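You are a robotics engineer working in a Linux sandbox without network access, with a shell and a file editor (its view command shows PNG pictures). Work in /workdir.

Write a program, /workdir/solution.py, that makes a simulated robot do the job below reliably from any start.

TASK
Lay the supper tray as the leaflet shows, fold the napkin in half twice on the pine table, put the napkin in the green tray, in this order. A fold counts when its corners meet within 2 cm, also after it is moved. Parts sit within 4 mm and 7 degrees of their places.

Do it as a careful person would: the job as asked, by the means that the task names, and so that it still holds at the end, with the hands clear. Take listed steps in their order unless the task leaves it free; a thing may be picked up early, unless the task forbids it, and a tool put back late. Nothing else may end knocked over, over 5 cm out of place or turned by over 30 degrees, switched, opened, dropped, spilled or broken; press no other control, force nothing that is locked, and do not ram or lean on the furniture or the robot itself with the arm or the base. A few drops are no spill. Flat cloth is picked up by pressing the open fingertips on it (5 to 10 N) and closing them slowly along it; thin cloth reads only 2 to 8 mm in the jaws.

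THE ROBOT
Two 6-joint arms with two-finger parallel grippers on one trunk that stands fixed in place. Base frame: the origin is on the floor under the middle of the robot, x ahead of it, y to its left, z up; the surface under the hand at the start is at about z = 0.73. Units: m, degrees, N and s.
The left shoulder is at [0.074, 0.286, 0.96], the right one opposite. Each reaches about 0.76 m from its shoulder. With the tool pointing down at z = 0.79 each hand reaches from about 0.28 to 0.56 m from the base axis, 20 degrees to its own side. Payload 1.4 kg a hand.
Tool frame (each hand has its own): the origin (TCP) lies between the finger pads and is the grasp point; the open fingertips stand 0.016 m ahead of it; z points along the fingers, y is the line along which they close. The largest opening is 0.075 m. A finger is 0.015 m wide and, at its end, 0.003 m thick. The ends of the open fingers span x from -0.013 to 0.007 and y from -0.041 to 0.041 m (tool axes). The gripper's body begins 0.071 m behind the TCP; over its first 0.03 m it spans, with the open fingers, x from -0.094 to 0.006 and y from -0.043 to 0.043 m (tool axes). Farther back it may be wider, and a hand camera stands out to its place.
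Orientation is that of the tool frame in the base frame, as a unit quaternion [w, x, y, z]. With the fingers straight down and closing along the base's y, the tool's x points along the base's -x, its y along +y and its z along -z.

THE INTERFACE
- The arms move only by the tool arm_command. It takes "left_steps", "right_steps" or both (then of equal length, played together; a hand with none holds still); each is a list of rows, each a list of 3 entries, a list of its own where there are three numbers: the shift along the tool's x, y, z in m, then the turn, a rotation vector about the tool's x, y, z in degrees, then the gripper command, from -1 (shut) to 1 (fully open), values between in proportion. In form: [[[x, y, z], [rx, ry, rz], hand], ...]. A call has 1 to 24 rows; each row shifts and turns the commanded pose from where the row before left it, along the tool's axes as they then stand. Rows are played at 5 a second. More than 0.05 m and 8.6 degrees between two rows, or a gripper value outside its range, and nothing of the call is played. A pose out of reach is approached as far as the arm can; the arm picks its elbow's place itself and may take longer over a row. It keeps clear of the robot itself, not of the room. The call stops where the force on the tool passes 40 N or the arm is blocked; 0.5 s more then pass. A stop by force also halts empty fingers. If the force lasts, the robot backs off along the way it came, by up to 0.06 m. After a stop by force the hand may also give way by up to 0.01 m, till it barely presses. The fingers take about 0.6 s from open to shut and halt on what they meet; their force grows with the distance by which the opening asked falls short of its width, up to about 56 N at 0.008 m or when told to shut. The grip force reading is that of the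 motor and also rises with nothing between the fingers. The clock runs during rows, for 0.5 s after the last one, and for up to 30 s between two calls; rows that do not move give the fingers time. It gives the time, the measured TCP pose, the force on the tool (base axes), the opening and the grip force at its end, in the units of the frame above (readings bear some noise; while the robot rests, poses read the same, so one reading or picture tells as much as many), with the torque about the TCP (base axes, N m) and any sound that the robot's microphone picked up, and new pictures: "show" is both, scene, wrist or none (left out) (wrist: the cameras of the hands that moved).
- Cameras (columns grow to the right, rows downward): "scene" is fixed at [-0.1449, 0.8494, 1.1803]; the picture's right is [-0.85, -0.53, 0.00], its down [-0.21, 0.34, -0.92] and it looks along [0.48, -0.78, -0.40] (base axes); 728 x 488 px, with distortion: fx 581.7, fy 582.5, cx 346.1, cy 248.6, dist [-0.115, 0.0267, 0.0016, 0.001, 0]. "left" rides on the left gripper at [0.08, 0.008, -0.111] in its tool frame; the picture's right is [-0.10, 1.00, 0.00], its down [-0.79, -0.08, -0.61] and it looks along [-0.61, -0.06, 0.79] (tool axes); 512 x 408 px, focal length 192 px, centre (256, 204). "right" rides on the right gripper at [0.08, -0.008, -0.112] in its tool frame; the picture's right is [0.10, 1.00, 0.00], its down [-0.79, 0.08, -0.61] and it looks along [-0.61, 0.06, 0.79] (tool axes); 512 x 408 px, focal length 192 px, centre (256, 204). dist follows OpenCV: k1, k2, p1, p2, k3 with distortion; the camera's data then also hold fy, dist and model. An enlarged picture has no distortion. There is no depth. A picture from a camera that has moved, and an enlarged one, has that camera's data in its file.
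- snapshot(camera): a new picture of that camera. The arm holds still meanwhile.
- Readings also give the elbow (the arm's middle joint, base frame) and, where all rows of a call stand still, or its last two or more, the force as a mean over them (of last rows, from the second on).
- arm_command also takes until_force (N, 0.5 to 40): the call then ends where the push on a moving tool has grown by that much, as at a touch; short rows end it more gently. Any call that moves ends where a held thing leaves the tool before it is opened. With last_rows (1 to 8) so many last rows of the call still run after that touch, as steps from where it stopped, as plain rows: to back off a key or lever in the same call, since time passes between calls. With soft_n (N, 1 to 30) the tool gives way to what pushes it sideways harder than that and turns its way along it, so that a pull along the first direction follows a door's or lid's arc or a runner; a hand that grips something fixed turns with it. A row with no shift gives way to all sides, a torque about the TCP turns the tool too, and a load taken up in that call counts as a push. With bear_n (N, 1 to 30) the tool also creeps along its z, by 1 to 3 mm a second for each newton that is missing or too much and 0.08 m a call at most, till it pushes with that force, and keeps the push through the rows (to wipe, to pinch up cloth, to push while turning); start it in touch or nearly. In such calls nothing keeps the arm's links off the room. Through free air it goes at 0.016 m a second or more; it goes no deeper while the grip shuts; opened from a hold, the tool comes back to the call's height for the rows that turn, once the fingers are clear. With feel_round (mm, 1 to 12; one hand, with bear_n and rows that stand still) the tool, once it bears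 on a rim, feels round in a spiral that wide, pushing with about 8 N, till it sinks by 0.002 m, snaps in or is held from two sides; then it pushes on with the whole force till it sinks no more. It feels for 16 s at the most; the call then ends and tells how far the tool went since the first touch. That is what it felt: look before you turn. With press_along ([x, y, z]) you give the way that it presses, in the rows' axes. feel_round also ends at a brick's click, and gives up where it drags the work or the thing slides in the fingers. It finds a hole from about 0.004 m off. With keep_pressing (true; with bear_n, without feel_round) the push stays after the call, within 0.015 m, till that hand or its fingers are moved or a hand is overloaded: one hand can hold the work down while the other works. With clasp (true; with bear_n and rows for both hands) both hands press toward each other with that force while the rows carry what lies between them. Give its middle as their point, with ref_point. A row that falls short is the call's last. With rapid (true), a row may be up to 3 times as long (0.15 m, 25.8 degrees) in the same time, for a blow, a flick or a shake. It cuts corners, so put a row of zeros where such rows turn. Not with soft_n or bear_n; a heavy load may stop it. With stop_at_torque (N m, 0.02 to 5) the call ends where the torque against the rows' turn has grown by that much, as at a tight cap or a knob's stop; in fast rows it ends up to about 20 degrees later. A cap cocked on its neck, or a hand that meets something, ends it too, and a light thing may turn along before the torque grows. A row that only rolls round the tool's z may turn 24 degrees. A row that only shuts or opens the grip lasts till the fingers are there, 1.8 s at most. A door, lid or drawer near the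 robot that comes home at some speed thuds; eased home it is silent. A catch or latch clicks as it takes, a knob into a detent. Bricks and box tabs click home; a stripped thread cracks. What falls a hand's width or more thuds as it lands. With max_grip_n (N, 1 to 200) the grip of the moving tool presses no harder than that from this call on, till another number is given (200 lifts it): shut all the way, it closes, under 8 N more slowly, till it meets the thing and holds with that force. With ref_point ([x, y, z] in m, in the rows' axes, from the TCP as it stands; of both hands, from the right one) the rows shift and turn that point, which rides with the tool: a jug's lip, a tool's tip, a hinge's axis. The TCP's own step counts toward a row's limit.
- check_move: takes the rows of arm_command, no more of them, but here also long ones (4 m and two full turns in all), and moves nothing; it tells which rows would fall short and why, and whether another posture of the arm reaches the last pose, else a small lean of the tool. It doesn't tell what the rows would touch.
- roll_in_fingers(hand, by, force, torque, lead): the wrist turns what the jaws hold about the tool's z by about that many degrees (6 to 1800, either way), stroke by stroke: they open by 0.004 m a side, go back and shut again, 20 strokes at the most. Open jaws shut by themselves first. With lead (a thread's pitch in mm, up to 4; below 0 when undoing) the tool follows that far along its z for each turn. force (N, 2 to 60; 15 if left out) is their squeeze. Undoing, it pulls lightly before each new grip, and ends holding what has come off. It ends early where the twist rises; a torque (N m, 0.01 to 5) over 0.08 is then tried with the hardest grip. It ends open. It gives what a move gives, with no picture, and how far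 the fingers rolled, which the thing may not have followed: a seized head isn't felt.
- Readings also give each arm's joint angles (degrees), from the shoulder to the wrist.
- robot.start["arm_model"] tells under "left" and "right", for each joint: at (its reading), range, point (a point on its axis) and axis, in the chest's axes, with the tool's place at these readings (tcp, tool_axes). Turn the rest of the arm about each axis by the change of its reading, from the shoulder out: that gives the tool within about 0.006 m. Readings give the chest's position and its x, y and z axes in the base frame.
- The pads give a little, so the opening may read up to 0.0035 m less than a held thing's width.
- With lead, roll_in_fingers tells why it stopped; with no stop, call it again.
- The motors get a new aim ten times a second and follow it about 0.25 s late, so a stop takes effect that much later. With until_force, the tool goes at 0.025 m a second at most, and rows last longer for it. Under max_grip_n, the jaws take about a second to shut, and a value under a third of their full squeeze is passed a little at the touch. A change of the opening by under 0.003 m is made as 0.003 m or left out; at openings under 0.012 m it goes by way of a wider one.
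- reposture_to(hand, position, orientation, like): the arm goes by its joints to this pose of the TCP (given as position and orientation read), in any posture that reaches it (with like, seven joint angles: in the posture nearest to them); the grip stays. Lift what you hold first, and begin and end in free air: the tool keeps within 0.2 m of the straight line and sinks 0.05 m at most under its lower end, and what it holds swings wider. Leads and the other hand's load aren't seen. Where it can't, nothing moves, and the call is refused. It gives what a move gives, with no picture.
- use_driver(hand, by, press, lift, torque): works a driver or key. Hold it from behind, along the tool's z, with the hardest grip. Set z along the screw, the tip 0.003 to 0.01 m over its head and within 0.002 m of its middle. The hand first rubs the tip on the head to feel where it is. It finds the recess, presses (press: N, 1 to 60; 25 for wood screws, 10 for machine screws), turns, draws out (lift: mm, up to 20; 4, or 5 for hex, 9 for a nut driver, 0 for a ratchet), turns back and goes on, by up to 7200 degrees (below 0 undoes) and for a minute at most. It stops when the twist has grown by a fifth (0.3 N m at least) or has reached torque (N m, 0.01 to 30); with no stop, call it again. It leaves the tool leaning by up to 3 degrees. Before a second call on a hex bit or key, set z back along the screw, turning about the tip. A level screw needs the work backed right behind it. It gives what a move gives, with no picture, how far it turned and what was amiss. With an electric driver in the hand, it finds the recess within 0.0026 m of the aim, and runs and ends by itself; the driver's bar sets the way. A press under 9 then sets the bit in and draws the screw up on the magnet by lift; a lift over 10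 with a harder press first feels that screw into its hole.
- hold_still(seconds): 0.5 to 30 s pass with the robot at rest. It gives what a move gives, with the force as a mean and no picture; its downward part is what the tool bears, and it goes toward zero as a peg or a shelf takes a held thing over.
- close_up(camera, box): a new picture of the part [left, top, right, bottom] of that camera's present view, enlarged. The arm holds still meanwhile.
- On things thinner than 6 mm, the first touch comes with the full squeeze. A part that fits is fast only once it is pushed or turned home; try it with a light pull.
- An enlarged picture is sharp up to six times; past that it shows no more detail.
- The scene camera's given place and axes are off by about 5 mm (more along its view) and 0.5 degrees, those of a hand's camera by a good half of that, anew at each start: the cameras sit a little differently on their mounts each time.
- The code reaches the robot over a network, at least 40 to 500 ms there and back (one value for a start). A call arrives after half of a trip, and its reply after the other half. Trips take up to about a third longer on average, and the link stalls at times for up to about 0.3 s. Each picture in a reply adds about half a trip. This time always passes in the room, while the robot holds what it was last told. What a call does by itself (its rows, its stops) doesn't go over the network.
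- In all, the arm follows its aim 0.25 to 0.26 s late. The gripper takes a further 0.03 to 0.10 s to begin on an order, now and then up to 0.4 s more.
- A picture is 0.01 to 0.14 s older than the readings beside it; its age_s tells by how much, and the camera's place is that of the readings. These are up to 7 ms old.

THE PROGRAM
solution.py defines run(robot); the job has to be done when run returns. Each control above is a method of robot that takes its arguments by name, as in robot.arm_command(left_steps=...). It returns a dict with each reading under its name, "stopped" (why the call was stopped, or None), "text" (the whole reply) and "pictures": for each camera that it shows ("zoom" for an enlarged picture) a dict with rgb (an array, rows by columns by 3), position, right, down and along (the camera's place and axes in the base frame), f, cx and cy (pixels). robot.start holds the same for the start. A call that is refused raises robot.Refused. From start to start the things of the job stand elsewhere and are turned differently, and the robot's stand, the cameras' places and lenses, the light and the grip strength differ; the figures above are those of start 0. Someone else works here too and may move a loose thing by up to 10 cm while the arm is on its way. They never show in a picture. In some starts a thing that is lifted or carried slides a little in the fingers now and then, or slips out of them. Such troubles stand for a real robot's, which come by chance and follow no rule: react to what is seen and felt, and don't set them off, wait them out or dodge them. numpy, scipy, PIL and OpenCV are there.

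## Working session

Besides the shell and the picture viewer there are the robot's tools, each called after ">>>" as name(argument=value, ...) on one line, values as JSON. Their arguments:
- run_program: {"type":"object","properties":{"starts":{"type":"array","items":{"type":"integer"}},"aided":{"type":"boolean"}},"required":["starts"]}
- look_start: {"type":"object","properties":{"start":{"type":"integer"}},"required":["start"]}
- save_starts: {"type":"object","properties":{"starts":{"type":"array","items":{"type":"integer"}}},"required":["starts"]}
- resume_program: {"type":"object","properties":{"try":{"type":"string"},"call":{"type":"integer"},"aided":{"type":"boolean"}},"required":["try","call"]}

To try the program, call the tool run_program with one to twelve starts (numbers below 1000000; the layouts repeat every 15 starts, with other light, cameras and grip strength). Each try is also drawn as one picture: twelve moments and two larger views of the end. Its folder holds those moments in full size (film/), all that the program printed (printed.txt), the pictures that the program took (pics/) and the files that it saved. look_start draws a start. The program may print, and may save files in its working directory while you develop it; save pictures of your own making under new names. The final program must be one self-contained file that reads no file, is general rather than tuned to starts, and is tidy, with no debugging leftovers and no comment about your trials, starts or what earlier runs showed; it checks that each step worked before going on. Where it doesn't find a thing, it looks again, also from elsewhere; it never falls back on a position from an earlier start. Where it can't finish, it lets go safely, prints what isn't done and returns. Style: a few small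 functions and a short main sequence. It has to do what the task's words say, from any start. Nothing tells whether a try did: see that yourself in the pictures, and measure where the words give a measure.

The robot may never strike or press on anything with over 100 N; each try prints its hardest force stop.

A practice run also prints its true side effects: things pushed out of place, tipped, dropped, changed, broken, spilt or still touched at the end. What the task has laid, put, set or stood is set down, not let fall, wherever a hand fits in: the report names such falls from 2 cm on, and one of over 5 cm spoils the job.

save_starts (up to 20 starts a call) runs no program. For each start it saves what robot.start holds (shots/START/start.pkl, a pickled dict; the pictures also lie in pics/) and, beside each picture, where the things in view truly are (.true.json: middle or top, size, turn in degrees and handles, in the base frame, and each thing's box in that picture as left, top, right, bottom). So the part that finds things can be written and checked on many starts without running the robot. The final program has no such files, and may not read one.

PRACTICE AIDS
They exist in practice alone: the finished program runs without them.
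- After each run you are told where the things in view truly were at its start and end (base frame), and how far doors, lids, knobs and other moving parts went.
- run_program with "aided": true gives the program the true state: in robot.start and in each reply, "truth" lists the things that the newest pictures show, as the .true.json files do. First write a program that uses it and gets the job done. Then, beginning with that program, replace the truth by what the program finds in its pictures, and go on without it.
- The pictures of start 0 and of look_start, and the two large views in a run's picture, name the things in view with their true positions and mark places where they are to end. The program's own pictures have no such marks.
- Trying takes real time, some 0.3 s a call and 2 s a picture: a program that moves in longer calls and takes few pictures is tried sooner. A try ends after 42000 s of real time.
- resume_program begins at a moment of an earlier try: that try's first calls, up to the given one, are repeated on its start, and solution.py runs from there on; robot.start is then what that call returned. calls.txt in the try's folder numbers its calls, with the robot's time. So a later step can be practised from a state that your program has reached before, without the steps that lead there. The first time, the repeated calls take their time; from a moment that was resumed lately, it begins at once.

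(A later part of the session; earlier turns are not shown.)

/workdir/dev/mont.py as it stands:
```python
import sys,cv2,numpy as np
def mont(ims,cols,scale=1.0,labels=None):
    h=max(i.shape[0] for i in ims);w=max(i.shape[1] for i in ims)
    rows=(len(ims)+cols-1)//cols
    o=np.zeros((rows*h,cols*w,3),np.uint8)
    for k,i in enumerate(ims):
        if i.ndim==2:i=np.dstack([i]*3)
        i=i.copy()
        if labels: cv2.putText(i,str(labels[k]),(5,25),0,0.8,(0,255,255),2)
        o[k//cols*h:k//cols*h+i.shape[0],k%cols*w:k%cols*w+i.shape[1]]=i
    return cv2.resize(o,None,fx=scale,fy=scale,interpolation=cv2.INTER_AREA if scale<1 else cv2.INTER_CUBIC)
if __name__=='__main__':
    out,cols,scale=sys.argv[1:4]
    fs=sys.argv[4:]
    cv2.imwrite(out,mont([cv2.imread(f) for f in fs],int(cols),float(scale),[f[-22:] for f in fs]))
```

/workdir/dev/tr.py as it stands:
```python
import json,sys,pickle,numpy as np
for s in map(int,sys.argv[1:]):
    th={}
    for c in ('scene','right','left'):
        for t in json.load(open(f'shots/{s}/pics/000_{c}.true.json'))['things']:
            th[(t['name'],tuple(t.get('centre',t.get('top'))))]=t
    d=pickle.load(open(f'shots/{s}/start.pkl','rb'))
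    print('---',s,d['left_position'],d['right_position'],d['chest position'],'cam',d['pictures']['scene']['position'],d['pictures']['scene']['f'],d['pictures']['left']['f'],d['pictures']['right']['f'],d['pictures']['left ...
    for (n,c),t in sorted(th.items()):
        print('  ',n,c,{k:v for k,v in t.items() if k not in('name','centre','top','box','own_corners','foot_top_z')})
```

```bash
cd /workdir; cat dev/head.py dev/build.py dev/off.py dev/show2.py dev/ed.py; cat dev/e6.py
```

```text
# ================================================================ dev harness
import sys, pickle, time, traceback, base64, zlib
np.set_printoptions(linewidth=200, suppress=True, precision=4)
A = np.array
class Rec:
    def __init__(s, robot):
        s.r = robot; s.start = robot.start; s.Refused = robot.Refused; s.log = [('start', {}, robot.start, None)]; s.last = dict(robot.start); s.arms = []; s.T = {}; s.note(robot.start); s.extra = {}
    def note(s, r):
        st = [t for t in r.get('truth') or [] if t['name'] == 'long chopstick']
        if st: s.T['sticks'] = st
        for t in r.get('truth') or []: s.T[t['name']] = t
    def state(s):
        if not s.arms: return None
        e = s.arms[0].estimate
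        return pickle.dumps((e.__dict__, [{k: v for k, v in a.__dict__.items() if k not in ('robot', 'estimate', 'chain')} for a in s.arms], s.extra))
    def __getattr__(s, n):
        def f(**k):
            st = s.state()
            r = getattr(s.r, n)(**k); s.last.update(r); s.note(r)
            q = dict(r); q['pictures'] = {c: {**p, 'rgb': cv2.imencode('.png', p['rgb'])[1].ravel()} for c, p in (r.get('pictures') or {}).items()}
            s.log.append((n, k, q, st))
            o = {a: b for a, b in k.items() if not a.endswith('_steps')}
            if 't' in r and n != 'snapshot':
                print('#%d t=%.1f' % (len(s.log) - 1, r['t']), o or '', r.get('stopped') or '', *['%s%d %s F%s o=%.1f g=%.0f' % (h[0], len(k[h + '_steps']), np.round(r[h + '_position'], 3), r[h + '_force'], r[h + '_opening'] * 1e3, r[h + '_grip_force']) for h in HANDS if h + '_steps' in k])
            else: print('#%d' % (len(s.log) - 1), n, o)
            return r
        return f
REC = [None]
def TRACE(kind, *a):
    if kind == 'fit':
        view, name, mean, points, pixels, found, matched, res = a
        d = difference(view.arm.tool(), view.arm.tool(mean=mean)); e = view.arm.estimate
        print('   fit', view.arm.hand[0], name, len(found), int(found.sum()), int(matched), round(float(np.median(abs(res))), 2), 'arm', np.round(d[:3] * 1e3, 1), np.round(np.degrees(d[3:]), 1), 'at', np.round(e.get(name, mean)[:3], 4), np.round(np.degrees(e.get(name, mean)[3:]), 1))
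    elif kind == 'arms': REC[0].arms = a[0]
    elif kind == 'scene': scene_zoom(*a)
    elif kind == 'truth':
        for n in a:
            t = REC[0].T.get(n)
            for t in (t if isinstance(t, list) else [t] if t else []): print('   TRUTH', n, {k: v for k, v in t.items() if k not in ('name', 'box', 'size', 'corners')})
    else: print('  ', kind, *a)
def scene_zoom(p, w):
    r = REC[0]; c = r.start['pictures']['scene']; d = A(p) - c['position']
    x, y = d @ c['right'] / (d @ c['along']), d @ c['down'] / (d @ c['along']); s = 1 + c['dist'][0] * (x * x + y * y)
    u = A([c['f'] * x * s + c['cx'], c['f'] * y * s + c['cy']]); h = w * c['f'] / np.linalg.norm(d); H, W = c['rgb'].shape[:2]
    try: r.close_up(camera='scene', box=[int(max(0, u[0] - h)), int(max(0, u[1] - h * .67)), int(min(W, u[0] + h)), int(min(H, u[1] + h * .67))])
    except r.Refused as e: print(e)
def restore(rec, blob):
    start, state = pickle.loads(zlib.decompress(base64.b64decode(blob))); now = rec.start; rec.start = start
    e, arms_state, rec.extra = pickle.loads(state); est = Estimate(); arms = [Arm(rec, h, est) for h in HANDS]; est.__dict__.update(e)
    for a, d in zip(arms, arms_state): a.__dict__.update(d)
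    rec.arms = arms
    return arms
_run = globals().get('run')
def run(robot):
    sys.stdout = open('out.txt', 'w', buffering=1)
    rec = REC[0] = Rec(robot); t0 = time.time(); c0 = time.process_time()
    try: (globals().get('main') or _run)(rec)
    except Exception: traceback.print_exc(file=sys.stdout)
    finally: pickle.dump(rec.log, open('log.pkl', 'wb')); print('wall', time.time() - t0, 'cpu', time.process_time() - c0)
"""build.py [exp.py] [RUN CALL] | final  -> solution.py ; RUN CALL embeds the state after that call as BLOB"""
import sys,glob,pickle,zlib,base64,numpy as np
src=''.join(open(f).read() for f in sorted(glob.glob('/workdir/src/*.py')))
a=sys.argv[1:]
if a==['final']: out=''.join(l for l in src.splitlines(True) if not l.rstrip().endswith('# DEV')).rstrip()+'\n'
else:
    out=src+open('/workdir/dev/head.py').read()
    if len(a)>1:
        log=pickle.load(open(f'/workdir/runs/{a[1]}/log.pkl','rb')); st=log[int(a[2])+1][3]
        s=dict(pickle.load(open(f'/workdir/runs/{a[3]}/log.pkl','rb'))[0][2] if len(a)>3 else log[0][2])
        s['pictures']={c:{**p,'rgb':np.zeros_like(p['rgb'])} for c,p in s['pictures'].items()}
        out+='\nBLOB=%r\n'%base64.b64encode(zlib.compress(pickle.dumps((s,st)))).decode()
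    if a: out+=open('/workdir/dev/'+a[0]).read()
compile(out,'solution.py','exec'); open('/workdir/solution.py','w').write(out); print(len(out.splitlines()),'lines')
"""offline helpers: exec the sources, draw fits"""
import glob,pickle,sys,time,json
from mont import mont
SHOWN=[];VERB=[True]
def TRACE(kind,*a):
    if kind=='fit':
        view,name,mean,points,pixels,found,matched,res=a
        TRACE.last=(name,len(found),int(found.sum()),int(matched),round(float(np.median(abs(res))),2))
        if VERB[0]: print('   fit',*TRACE.last)
        if not hasattr(view,'im'): view.im=cv2.resize(np.uint8(view.rgb[...,::-1]),None,fx=2,fy=2,interpolation=cv2.INTER_CUBIC); SHOWN.append(view.im)
        u=view.pixels(apply(view.arm.estimate.where(name,mean),points),view.camera(mean))
        for p,q,f in zip(u,pixels,found):
            cv2.circle(view.im,tuple(np.int32(p*2+1).tolist()),2,(255,255,0) if f else (255,0,255),-1)
            if f: cv2.circle(view.im,tuple(np.int32(q*2+1).tolist()),1,(0,0,255),-1)
    elif VERB[0]: print('  ',kind,*a)
for f in sorted(glob.glob('/workdir/src/*.py')): exec(compile(open(f).read(),f,'exec'))
np.set_printoptions(linewidth=200,suppress=True,precision=4)
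A=np.array
def load(run):
    log=pickle.load(open('/workdir/runs/'+run+'/log.pkl','rb'))
    for l in log:
        for p in (l[2].get('pictures') or {}).values():
            if p['rgb'].ndim==1: p['rgb']=cv2.imdecode(p['rgb'],1)
    return log
def arm_str(a):
    e=a.estimate.get(a.hand); return ' '.join(str(np.round(v,1)) for v in(np.degrees(e[:6]),e[6:9]*1e3,e[9:12]*1e3,e[12:15]*1e3,np.degrees(e[15:])))
class Replay:
    class Refused(Exception): pass
    def __init__(s,log): s.log=log; s.i=0; s.start=log[0][2]
    def __getattr__(s,n):
        def f(**k):
            s.i+=1; assert s.log[s.i][0]==n,(s.i,n,s.log[s.i][0]); return s.log[s.i][2]
        return f
def at_call(log,i):
    """arms in the state before call i, then having read its reply"""
    e,st,extra=pickle.loads(log[i][3]); est=Estimate(); r=Replay(log); r.i=i; arms={h:Arm(r,h,est) for h in HANDS}; est.__dict__.update(e)
    for a,d in zip(arms.values(),st):
        a.__dict__.update(d)
        if a.hand+'_position' in log[i][2]: a.read(log[i][2])
    return arms
def view_at(log,i,h=None):
    arms=at_call(log,i); h=log[i][1].get('camera',h); P=log[i][2]['pictures']
    return View(arms[h],P.get('zoom') or P[h])
def truth_at(log,i):
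    T={}
    for l in log[:i+1]:
        st=[t for t in l[2].get('truth') or [] if t['name']=='long chopstick']
        if st: T['sticks']=st
        for t in l[2].get('truth') or []: T[t['name']]=t
    return T
import sys,pickle,cv2
from mont import mont
# show2.py cols scale run:i,j,a-b[cam] ...
ims=[];lab=[]
for a in sys.argv[3:]:
    run,idx=a.split(':'); log=pickle.load(open('/workdir/runs/'+run.replace('_','_start')+'/log.pkl','rb'))
    for t in idx.split(','):
        cam=t[-1] if t[-1].isalpha() else ''; t=t.rstrip('lrs'); lo,hi=(t.split('-')*2)[:2]
        for i in range(int(lo),min(int(hi)+1,len(log))):
            for c,p in (log[i][2].get('pictures') or {}).items():
                c=log[i][1].get('camera',c)
                if cam and c[0]!=cam: continue
                im=p['rgb']; im=(cv2.imdecode(im,1) if im.ndim==1 else im)[...,::-1]
                f=min(512/im.shape[1],408/im.shape[0])
                if f<1: im=cv2.resize(im,None,fx=f,fy=f,interpolation=cv2.INTER_AREA)
                ims.append(im);lab.append(f'{run.split("_")[1]}:{i}{c[0]}')
cv2.imwrite('/workdir/dev/m1.jpg',mont(ims,int(sys.argv[1]),float(sys.argv[2]),lab))
def sub(p,a,b):
    p='/workdir/'+p; s=open(p).read(); assert s.count(a)==1,(p,s.count(a),a); open(p,'w').write(s.replace(a,b))
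flat=lambda p:A([p[0],p[1],TABLE])
def least_tilt(arm,points,yaw,lo=0):
    for tilt in range(lo,46,5):
        if all(arm.room(tips_at(p,pointing(yaw,tilt)))>12 for p in points): return tilt
    raise Failed('no tilt')
def leaned(arm,p,R,d):
    """lean toward +-d as little as reach needs"""
    for lean in (0,5,10,15,20,25,30,35,40,45,50,55,60,-10,-20,-30,-40):
        t=tips_at(p,turn(np.cross(d,UP)*np.radians(lean))@R)
        if arm.room(t)>12: return t
    raise Failed('no lean')
def scoop(E,s,m=.012,thick=.0013,F=6,n=6):
    """E: arm -> (edge point, outward normal, rotation)"""
    arms=list(E); w=s+m; G={}
    for a,(e,nn,R) in E.items(): G[a]=tips_at(e+nn*(m-s)/2,turn(np.cross(UP,nn)*thick/w)@R)
    x=move({a:[shifted(g,UP*.06)] for a,g in G.items()},opening=w,show='wrist')
    for a in arms:
        v=View(a,x['pictures'][a.hand])
        for nm in TRAYS: fit(v,nm,.007)
    move({a:[shifted(g,UP*.012)] for a,g in G.items()},step=.015); settle({a:shifted(g,UP*.012) for a,g in G.items()},.002)
    grip(arms,w,7,bear_n=F)
    for a in arms: d=difference(G[a],a.tool()); print('touch',(d[:3]*1e3).round(1),np.degrees(d[3:]).round(1))
    tips(arms)
    for _ in range(3):
        x=play({a:[(shifted(a.aim,-E[a][1]*(a.opening-o)/2),o) for o in np.linspace(a.opening,0,n+1)[1:]] for a in arms},bear_n=F)
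        if not x['stopped']: break
        n=2
    move({a:[shifted(a.tool(),UP*.055-E[a][1]*.01)] for a in arms},step=.012); tips(arms)
    print('HELD',[round(a.opening*1e3,1) for a in arms])
    if min(a.opening for a in arms)<.0004: raise Failed('empty')
def tips(aa):
    for a in aa: a.robot.close_up(camera=a.hand,box=[166,110,346,254])
def main(r):
    est=Estimate(); arms=[Arm(r,h,est) for h in HANDS]; r.arms=arms; left,right=arms
    survey(arms)
    W=est.where('tray')@np.linalg.inv(flat_pose(*r.T['supper tray']['centre'][:2]))
    print('green err',(est.get('green tray')[:3]-apply(W,r.T['green tray']['centre']))[:2])
    def nap(tag=''):
        t=r.T['napkin']; C=A(t['own_corners']); print('  napkin',tag,t['own_corners'],t['top_z'],t['lies_open'],'d',[round(np.linalg.norm(C[i]-C[j])*1e3) for i,j in((0,3),(1,2),(0,1),(2,3),(0,2),(1,3))]); return apply(W,C)
    C=nap(); ce=C.mean(0)
    lays={(53,2):0,(56,2):5,(51,4):7,(49,2):8,(45,5):11,(54,5):9}
    key=min(lays,key=lambda k:np.hypot(*(A(k)/100-A(r.T['napkin']['centre'])[:2]))); n=lays[key]
    s1,s2,s3,side={0:(.016,.022,.03,0),5:(.022,.03,.035,0),7:(.028,.035,.04,0),8:(.016,.03,.03,1),11:(.022,.022,.04,1),9:(.022,.03,.03,0)}[n]
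    print('LAY',n,s1,s2,s3,side)
    X,Y=np.eye(3)[:2]; sg={left:1,right:-1}; IN=.025
    near={left:flat(C[2]),right:flat(C[3])}; u=unit(near[left]-near[right]); nn=np.cross(UP,u)
    scoop({a:(near[a]-sg[a]*u*IN,nn,pointing(yaw_of(-sg[a]*u),10)) for a in arms},s1)
    tray=est.where('tray'); green=est.where('green tray')
    far_x=min(tray[0,3]+.085+.15,C[:2,0].min()-.03); yc=apply(green,np.c_[rectangle(.1,.1),np.zeros(4)])[:,1].min()-.02-.161
    R={a:pointing(-sg[a]*90,10) for a in arms}; half=.161-IN-.003
    at=lambda a,x,h:leaned(a,A([x,yc+sg[a]*half,TABLE+h]),R[a],X)
    move({a:[leaned(a,apply(a.tool(),[0,0,TIP])+[.03,0,.09],R[a],X),at(a,far_x-.13,.22),at(a,far_x-.16,.17)] for a in arms},step=.02,show='wrist'); scene_zoom(A([far_x-.1,yc,.8]),.25)
    C=nap('hang'); far={left:flat(C[1]),right:flat(C[0])}; u=unit(far[left]-far[right]); d=np.cross(u,UP); mid=(far[left]+far[right])/2
    at=lambda a,b,h:leaned(a,mid+sg[a]*u*half-d*(b+s1+.004)+UP*h,pointing(yaw_of(-sg[a]*u),10),d)
    move({a:[at(a,.10,.115),at(a,.03,.055),at(a,0,.012)] for a in arms},step=.015); tips(arms); nap('down')
    grip(arms,.02); move({a:[at(a,-.02,.04)] for a in arms},step=.015)
    move({a:[lookout(.40,yc+sg[a]*.14,.92,0,0)] for a in arms},opening=WIDE,show='wrist'); scene_zoom(mid-d*.08,.2)
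    C=nap('FOLD1')
    move({left:[lookout(.33,.28,.93,0,-5)]})
    el,er=flat((C[1]+C[2])/2),flat((C[0]+C[3])/2); u=unit(el-er); d=np.cross(u,UP); el,er=el-d*.078,er-d*.078
    tilt=least_tilt(right,[er+UP*.06,(el+er)/2],yaw_of(d)); R=pointing(yaw_of(d),tilt); print('tilt',tilt)
    scoop({right:(er,-u,R)},s2,thick=.0026)
    at=lambda b,h:leaned(right,el-u*(b+s2+.005)+UP*h,R,u)
    move({right:[at(.23,.08),at(.15,.125)]},step=.015); scene_zoom((el+er)/2+UP*.05,.2); nap('half')
    move({right:[at(.08,.10),at(.03,.06),at(0,.016)]},step=.015,show='wrist'); scene_zoom(el-u*.08,.14); nap('down')
    grip([right],.02); move({right:[at(-.02,.045)]},step=.015)
    move({right:[lookout(.40,-.12,.92,0,0)],left:[lookout(.40,el[1]+.02,.92,0,0)]} if el[1]>.08 else {right:[lookout(.40,-.12,.92,0,0)]},opening=WIDE,show='wrist'); scene_zoom(el-u*.08,.14)
    C=nap('FOLD2'); c=flat(C.mean(0))
    move({right:[lookout(.33,-.3,.93,0,0)]})
    e,nn,face=(c-u*.156-d*.078,-u,d) if side else (c-d*.158-u*.078,-d,-u)
    tilt=least_tilt(left,[e-nn*.03+UP*.06],yaw_of(face)); R=pointing(yaw_of(face),tilt); print('tilt',tilt)
    scoop({left:(e,nn,R)},s3,m=.018,thick=.005)
    L=.16-s3; move({left:[leaned(left,e-nn*.06+UP*(L+.05),R,-nn)]},step=.015); scene_zoom(e+UP*.1,.16); nap('carry')
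    v=-green[:3,1] if side else -green[:3,0]; R=turn(UP*np.radians(yaw_of(v)-yaw_of(nn)))@R
    at=lambda b,h:leaned(left,green[:3,3]+v*(L-.08-b)+UP*(h+.005),R,-v)
    move({left:[at(L+.02,L+.05)]},step=.02)
    move({left:[at(L+.01,L+.01),at(L-.035,L-.015),at(.04,.05)]},step=.012); scene_zoom(green[:3,3]+UP*.04,.16)
    move({left:[at(0,.016)]},step=.012); nap('down')
    grip([left],.03); move({left:[at(-.01,.06)]},step=.015)
    move({left:[leaned(left,green[:3,3]+[0,0,.17],pointing(0),X)]},opening=WIDE,show='wrist'); scene_zoom(green[:3,3],.14); nap('TRAY')
```

```bash
cd /workdir; python3 dev/show2.py 3 1 008_37:0-4r,0s; cat dev/t6.py; python3 dev/tr.py 7
```

```text
from off import *
COL={'red':(0,0,200),'brown':(0,70,120),'green':(0,220,0),'blue':(255,60,0),'wood':(60,150,190),'white':(255,255,255)}
R=[]
for run,i in (('007_start32',2),('006_start34',3),('008_start39',3),('007_start31',1),('008_start41',4),('008_start38',3)):
    log=load(run); v=view_at(log,i,'right'); m=v.colours(); im=np.zeros(v.rgb.shape,np.uint8)+60
    for k in ('wood','white','brown','red','green','blue'): im[m[k]]=COL[k]
    im[v.open_pixels()<.5]//=3
    R+=[np.uint8(v.rgb[...,::-1]),im]
cv2.imwrite('m1.jpg',mont(R,4,.75))
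--- 7 [0.272, 0.0387, 0.9767] [0.2777, -0.1855, 1.0267] [-0.0, 0.0001, 0.9602] cam [-0.2433  1.1309  1.402 ] 616.7 191.9 191.9 (408, 512, 3)
   basket (0.482, 0.301, 0.735) {'size': [0.202, 0.202], 'yaw': -89.0}
   chopstick stand (0.309, 0.006, 0.736) {'size': [0.142, 0.07, 0.013], 'yaw': -93.0, 'tilt': 0}
   green tray (0.482, 0.301, 0.745) {'size': [0.21, 0.21, 0.03], 'yaw': -89.0, 'tilt': 0}
   long chopstick (0.29, 0.008, 0.747) {'size': [0.21, 0.007, 0.007], 'yaw': 87.0, 'tilt': 0}
   long chopstick (0.328, 0.005, 0.747) {'size': [0.21, 0.007, 0.007], 'yaw': 87.0, 'tilt': 0}
   napkin (0.507, 0.036, 0.731) {'corners': [[0.351, 0.195, 0.735], [0.35, -0.124, 0.731], [0.673, -0.132, 0.731], [0.672, 0.191, 0.731]], 'top_z': 0.742, 'lies_open': 1.0}
   pine table (0.648, -0.01, 0.73) {'size': [0.93, 0.78], 'yaw': 90.0}
   relish dish (0.544, -0.357, 0.743) {'size': [0.058, 0.057, 0.027], 'yaw': 109.0, 'tilt': 0}
   rice bowl (0.62, -0.2, 0.757) {'size': [0.1, 0.098, 0.055], 'yaw': -170.0, 'tilt': 0}
   supper tray (0.383, -0.285, 0.742) {'size': [0.275, 0.17, 0.025], 'yaw': -90.0, 'tilt': 0}
   tea cup (0.695, -0.385, 0.759) {'size': [0.054, 0.053, 0.058], 'yaw': 22.0, 'tilt': 0}
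```

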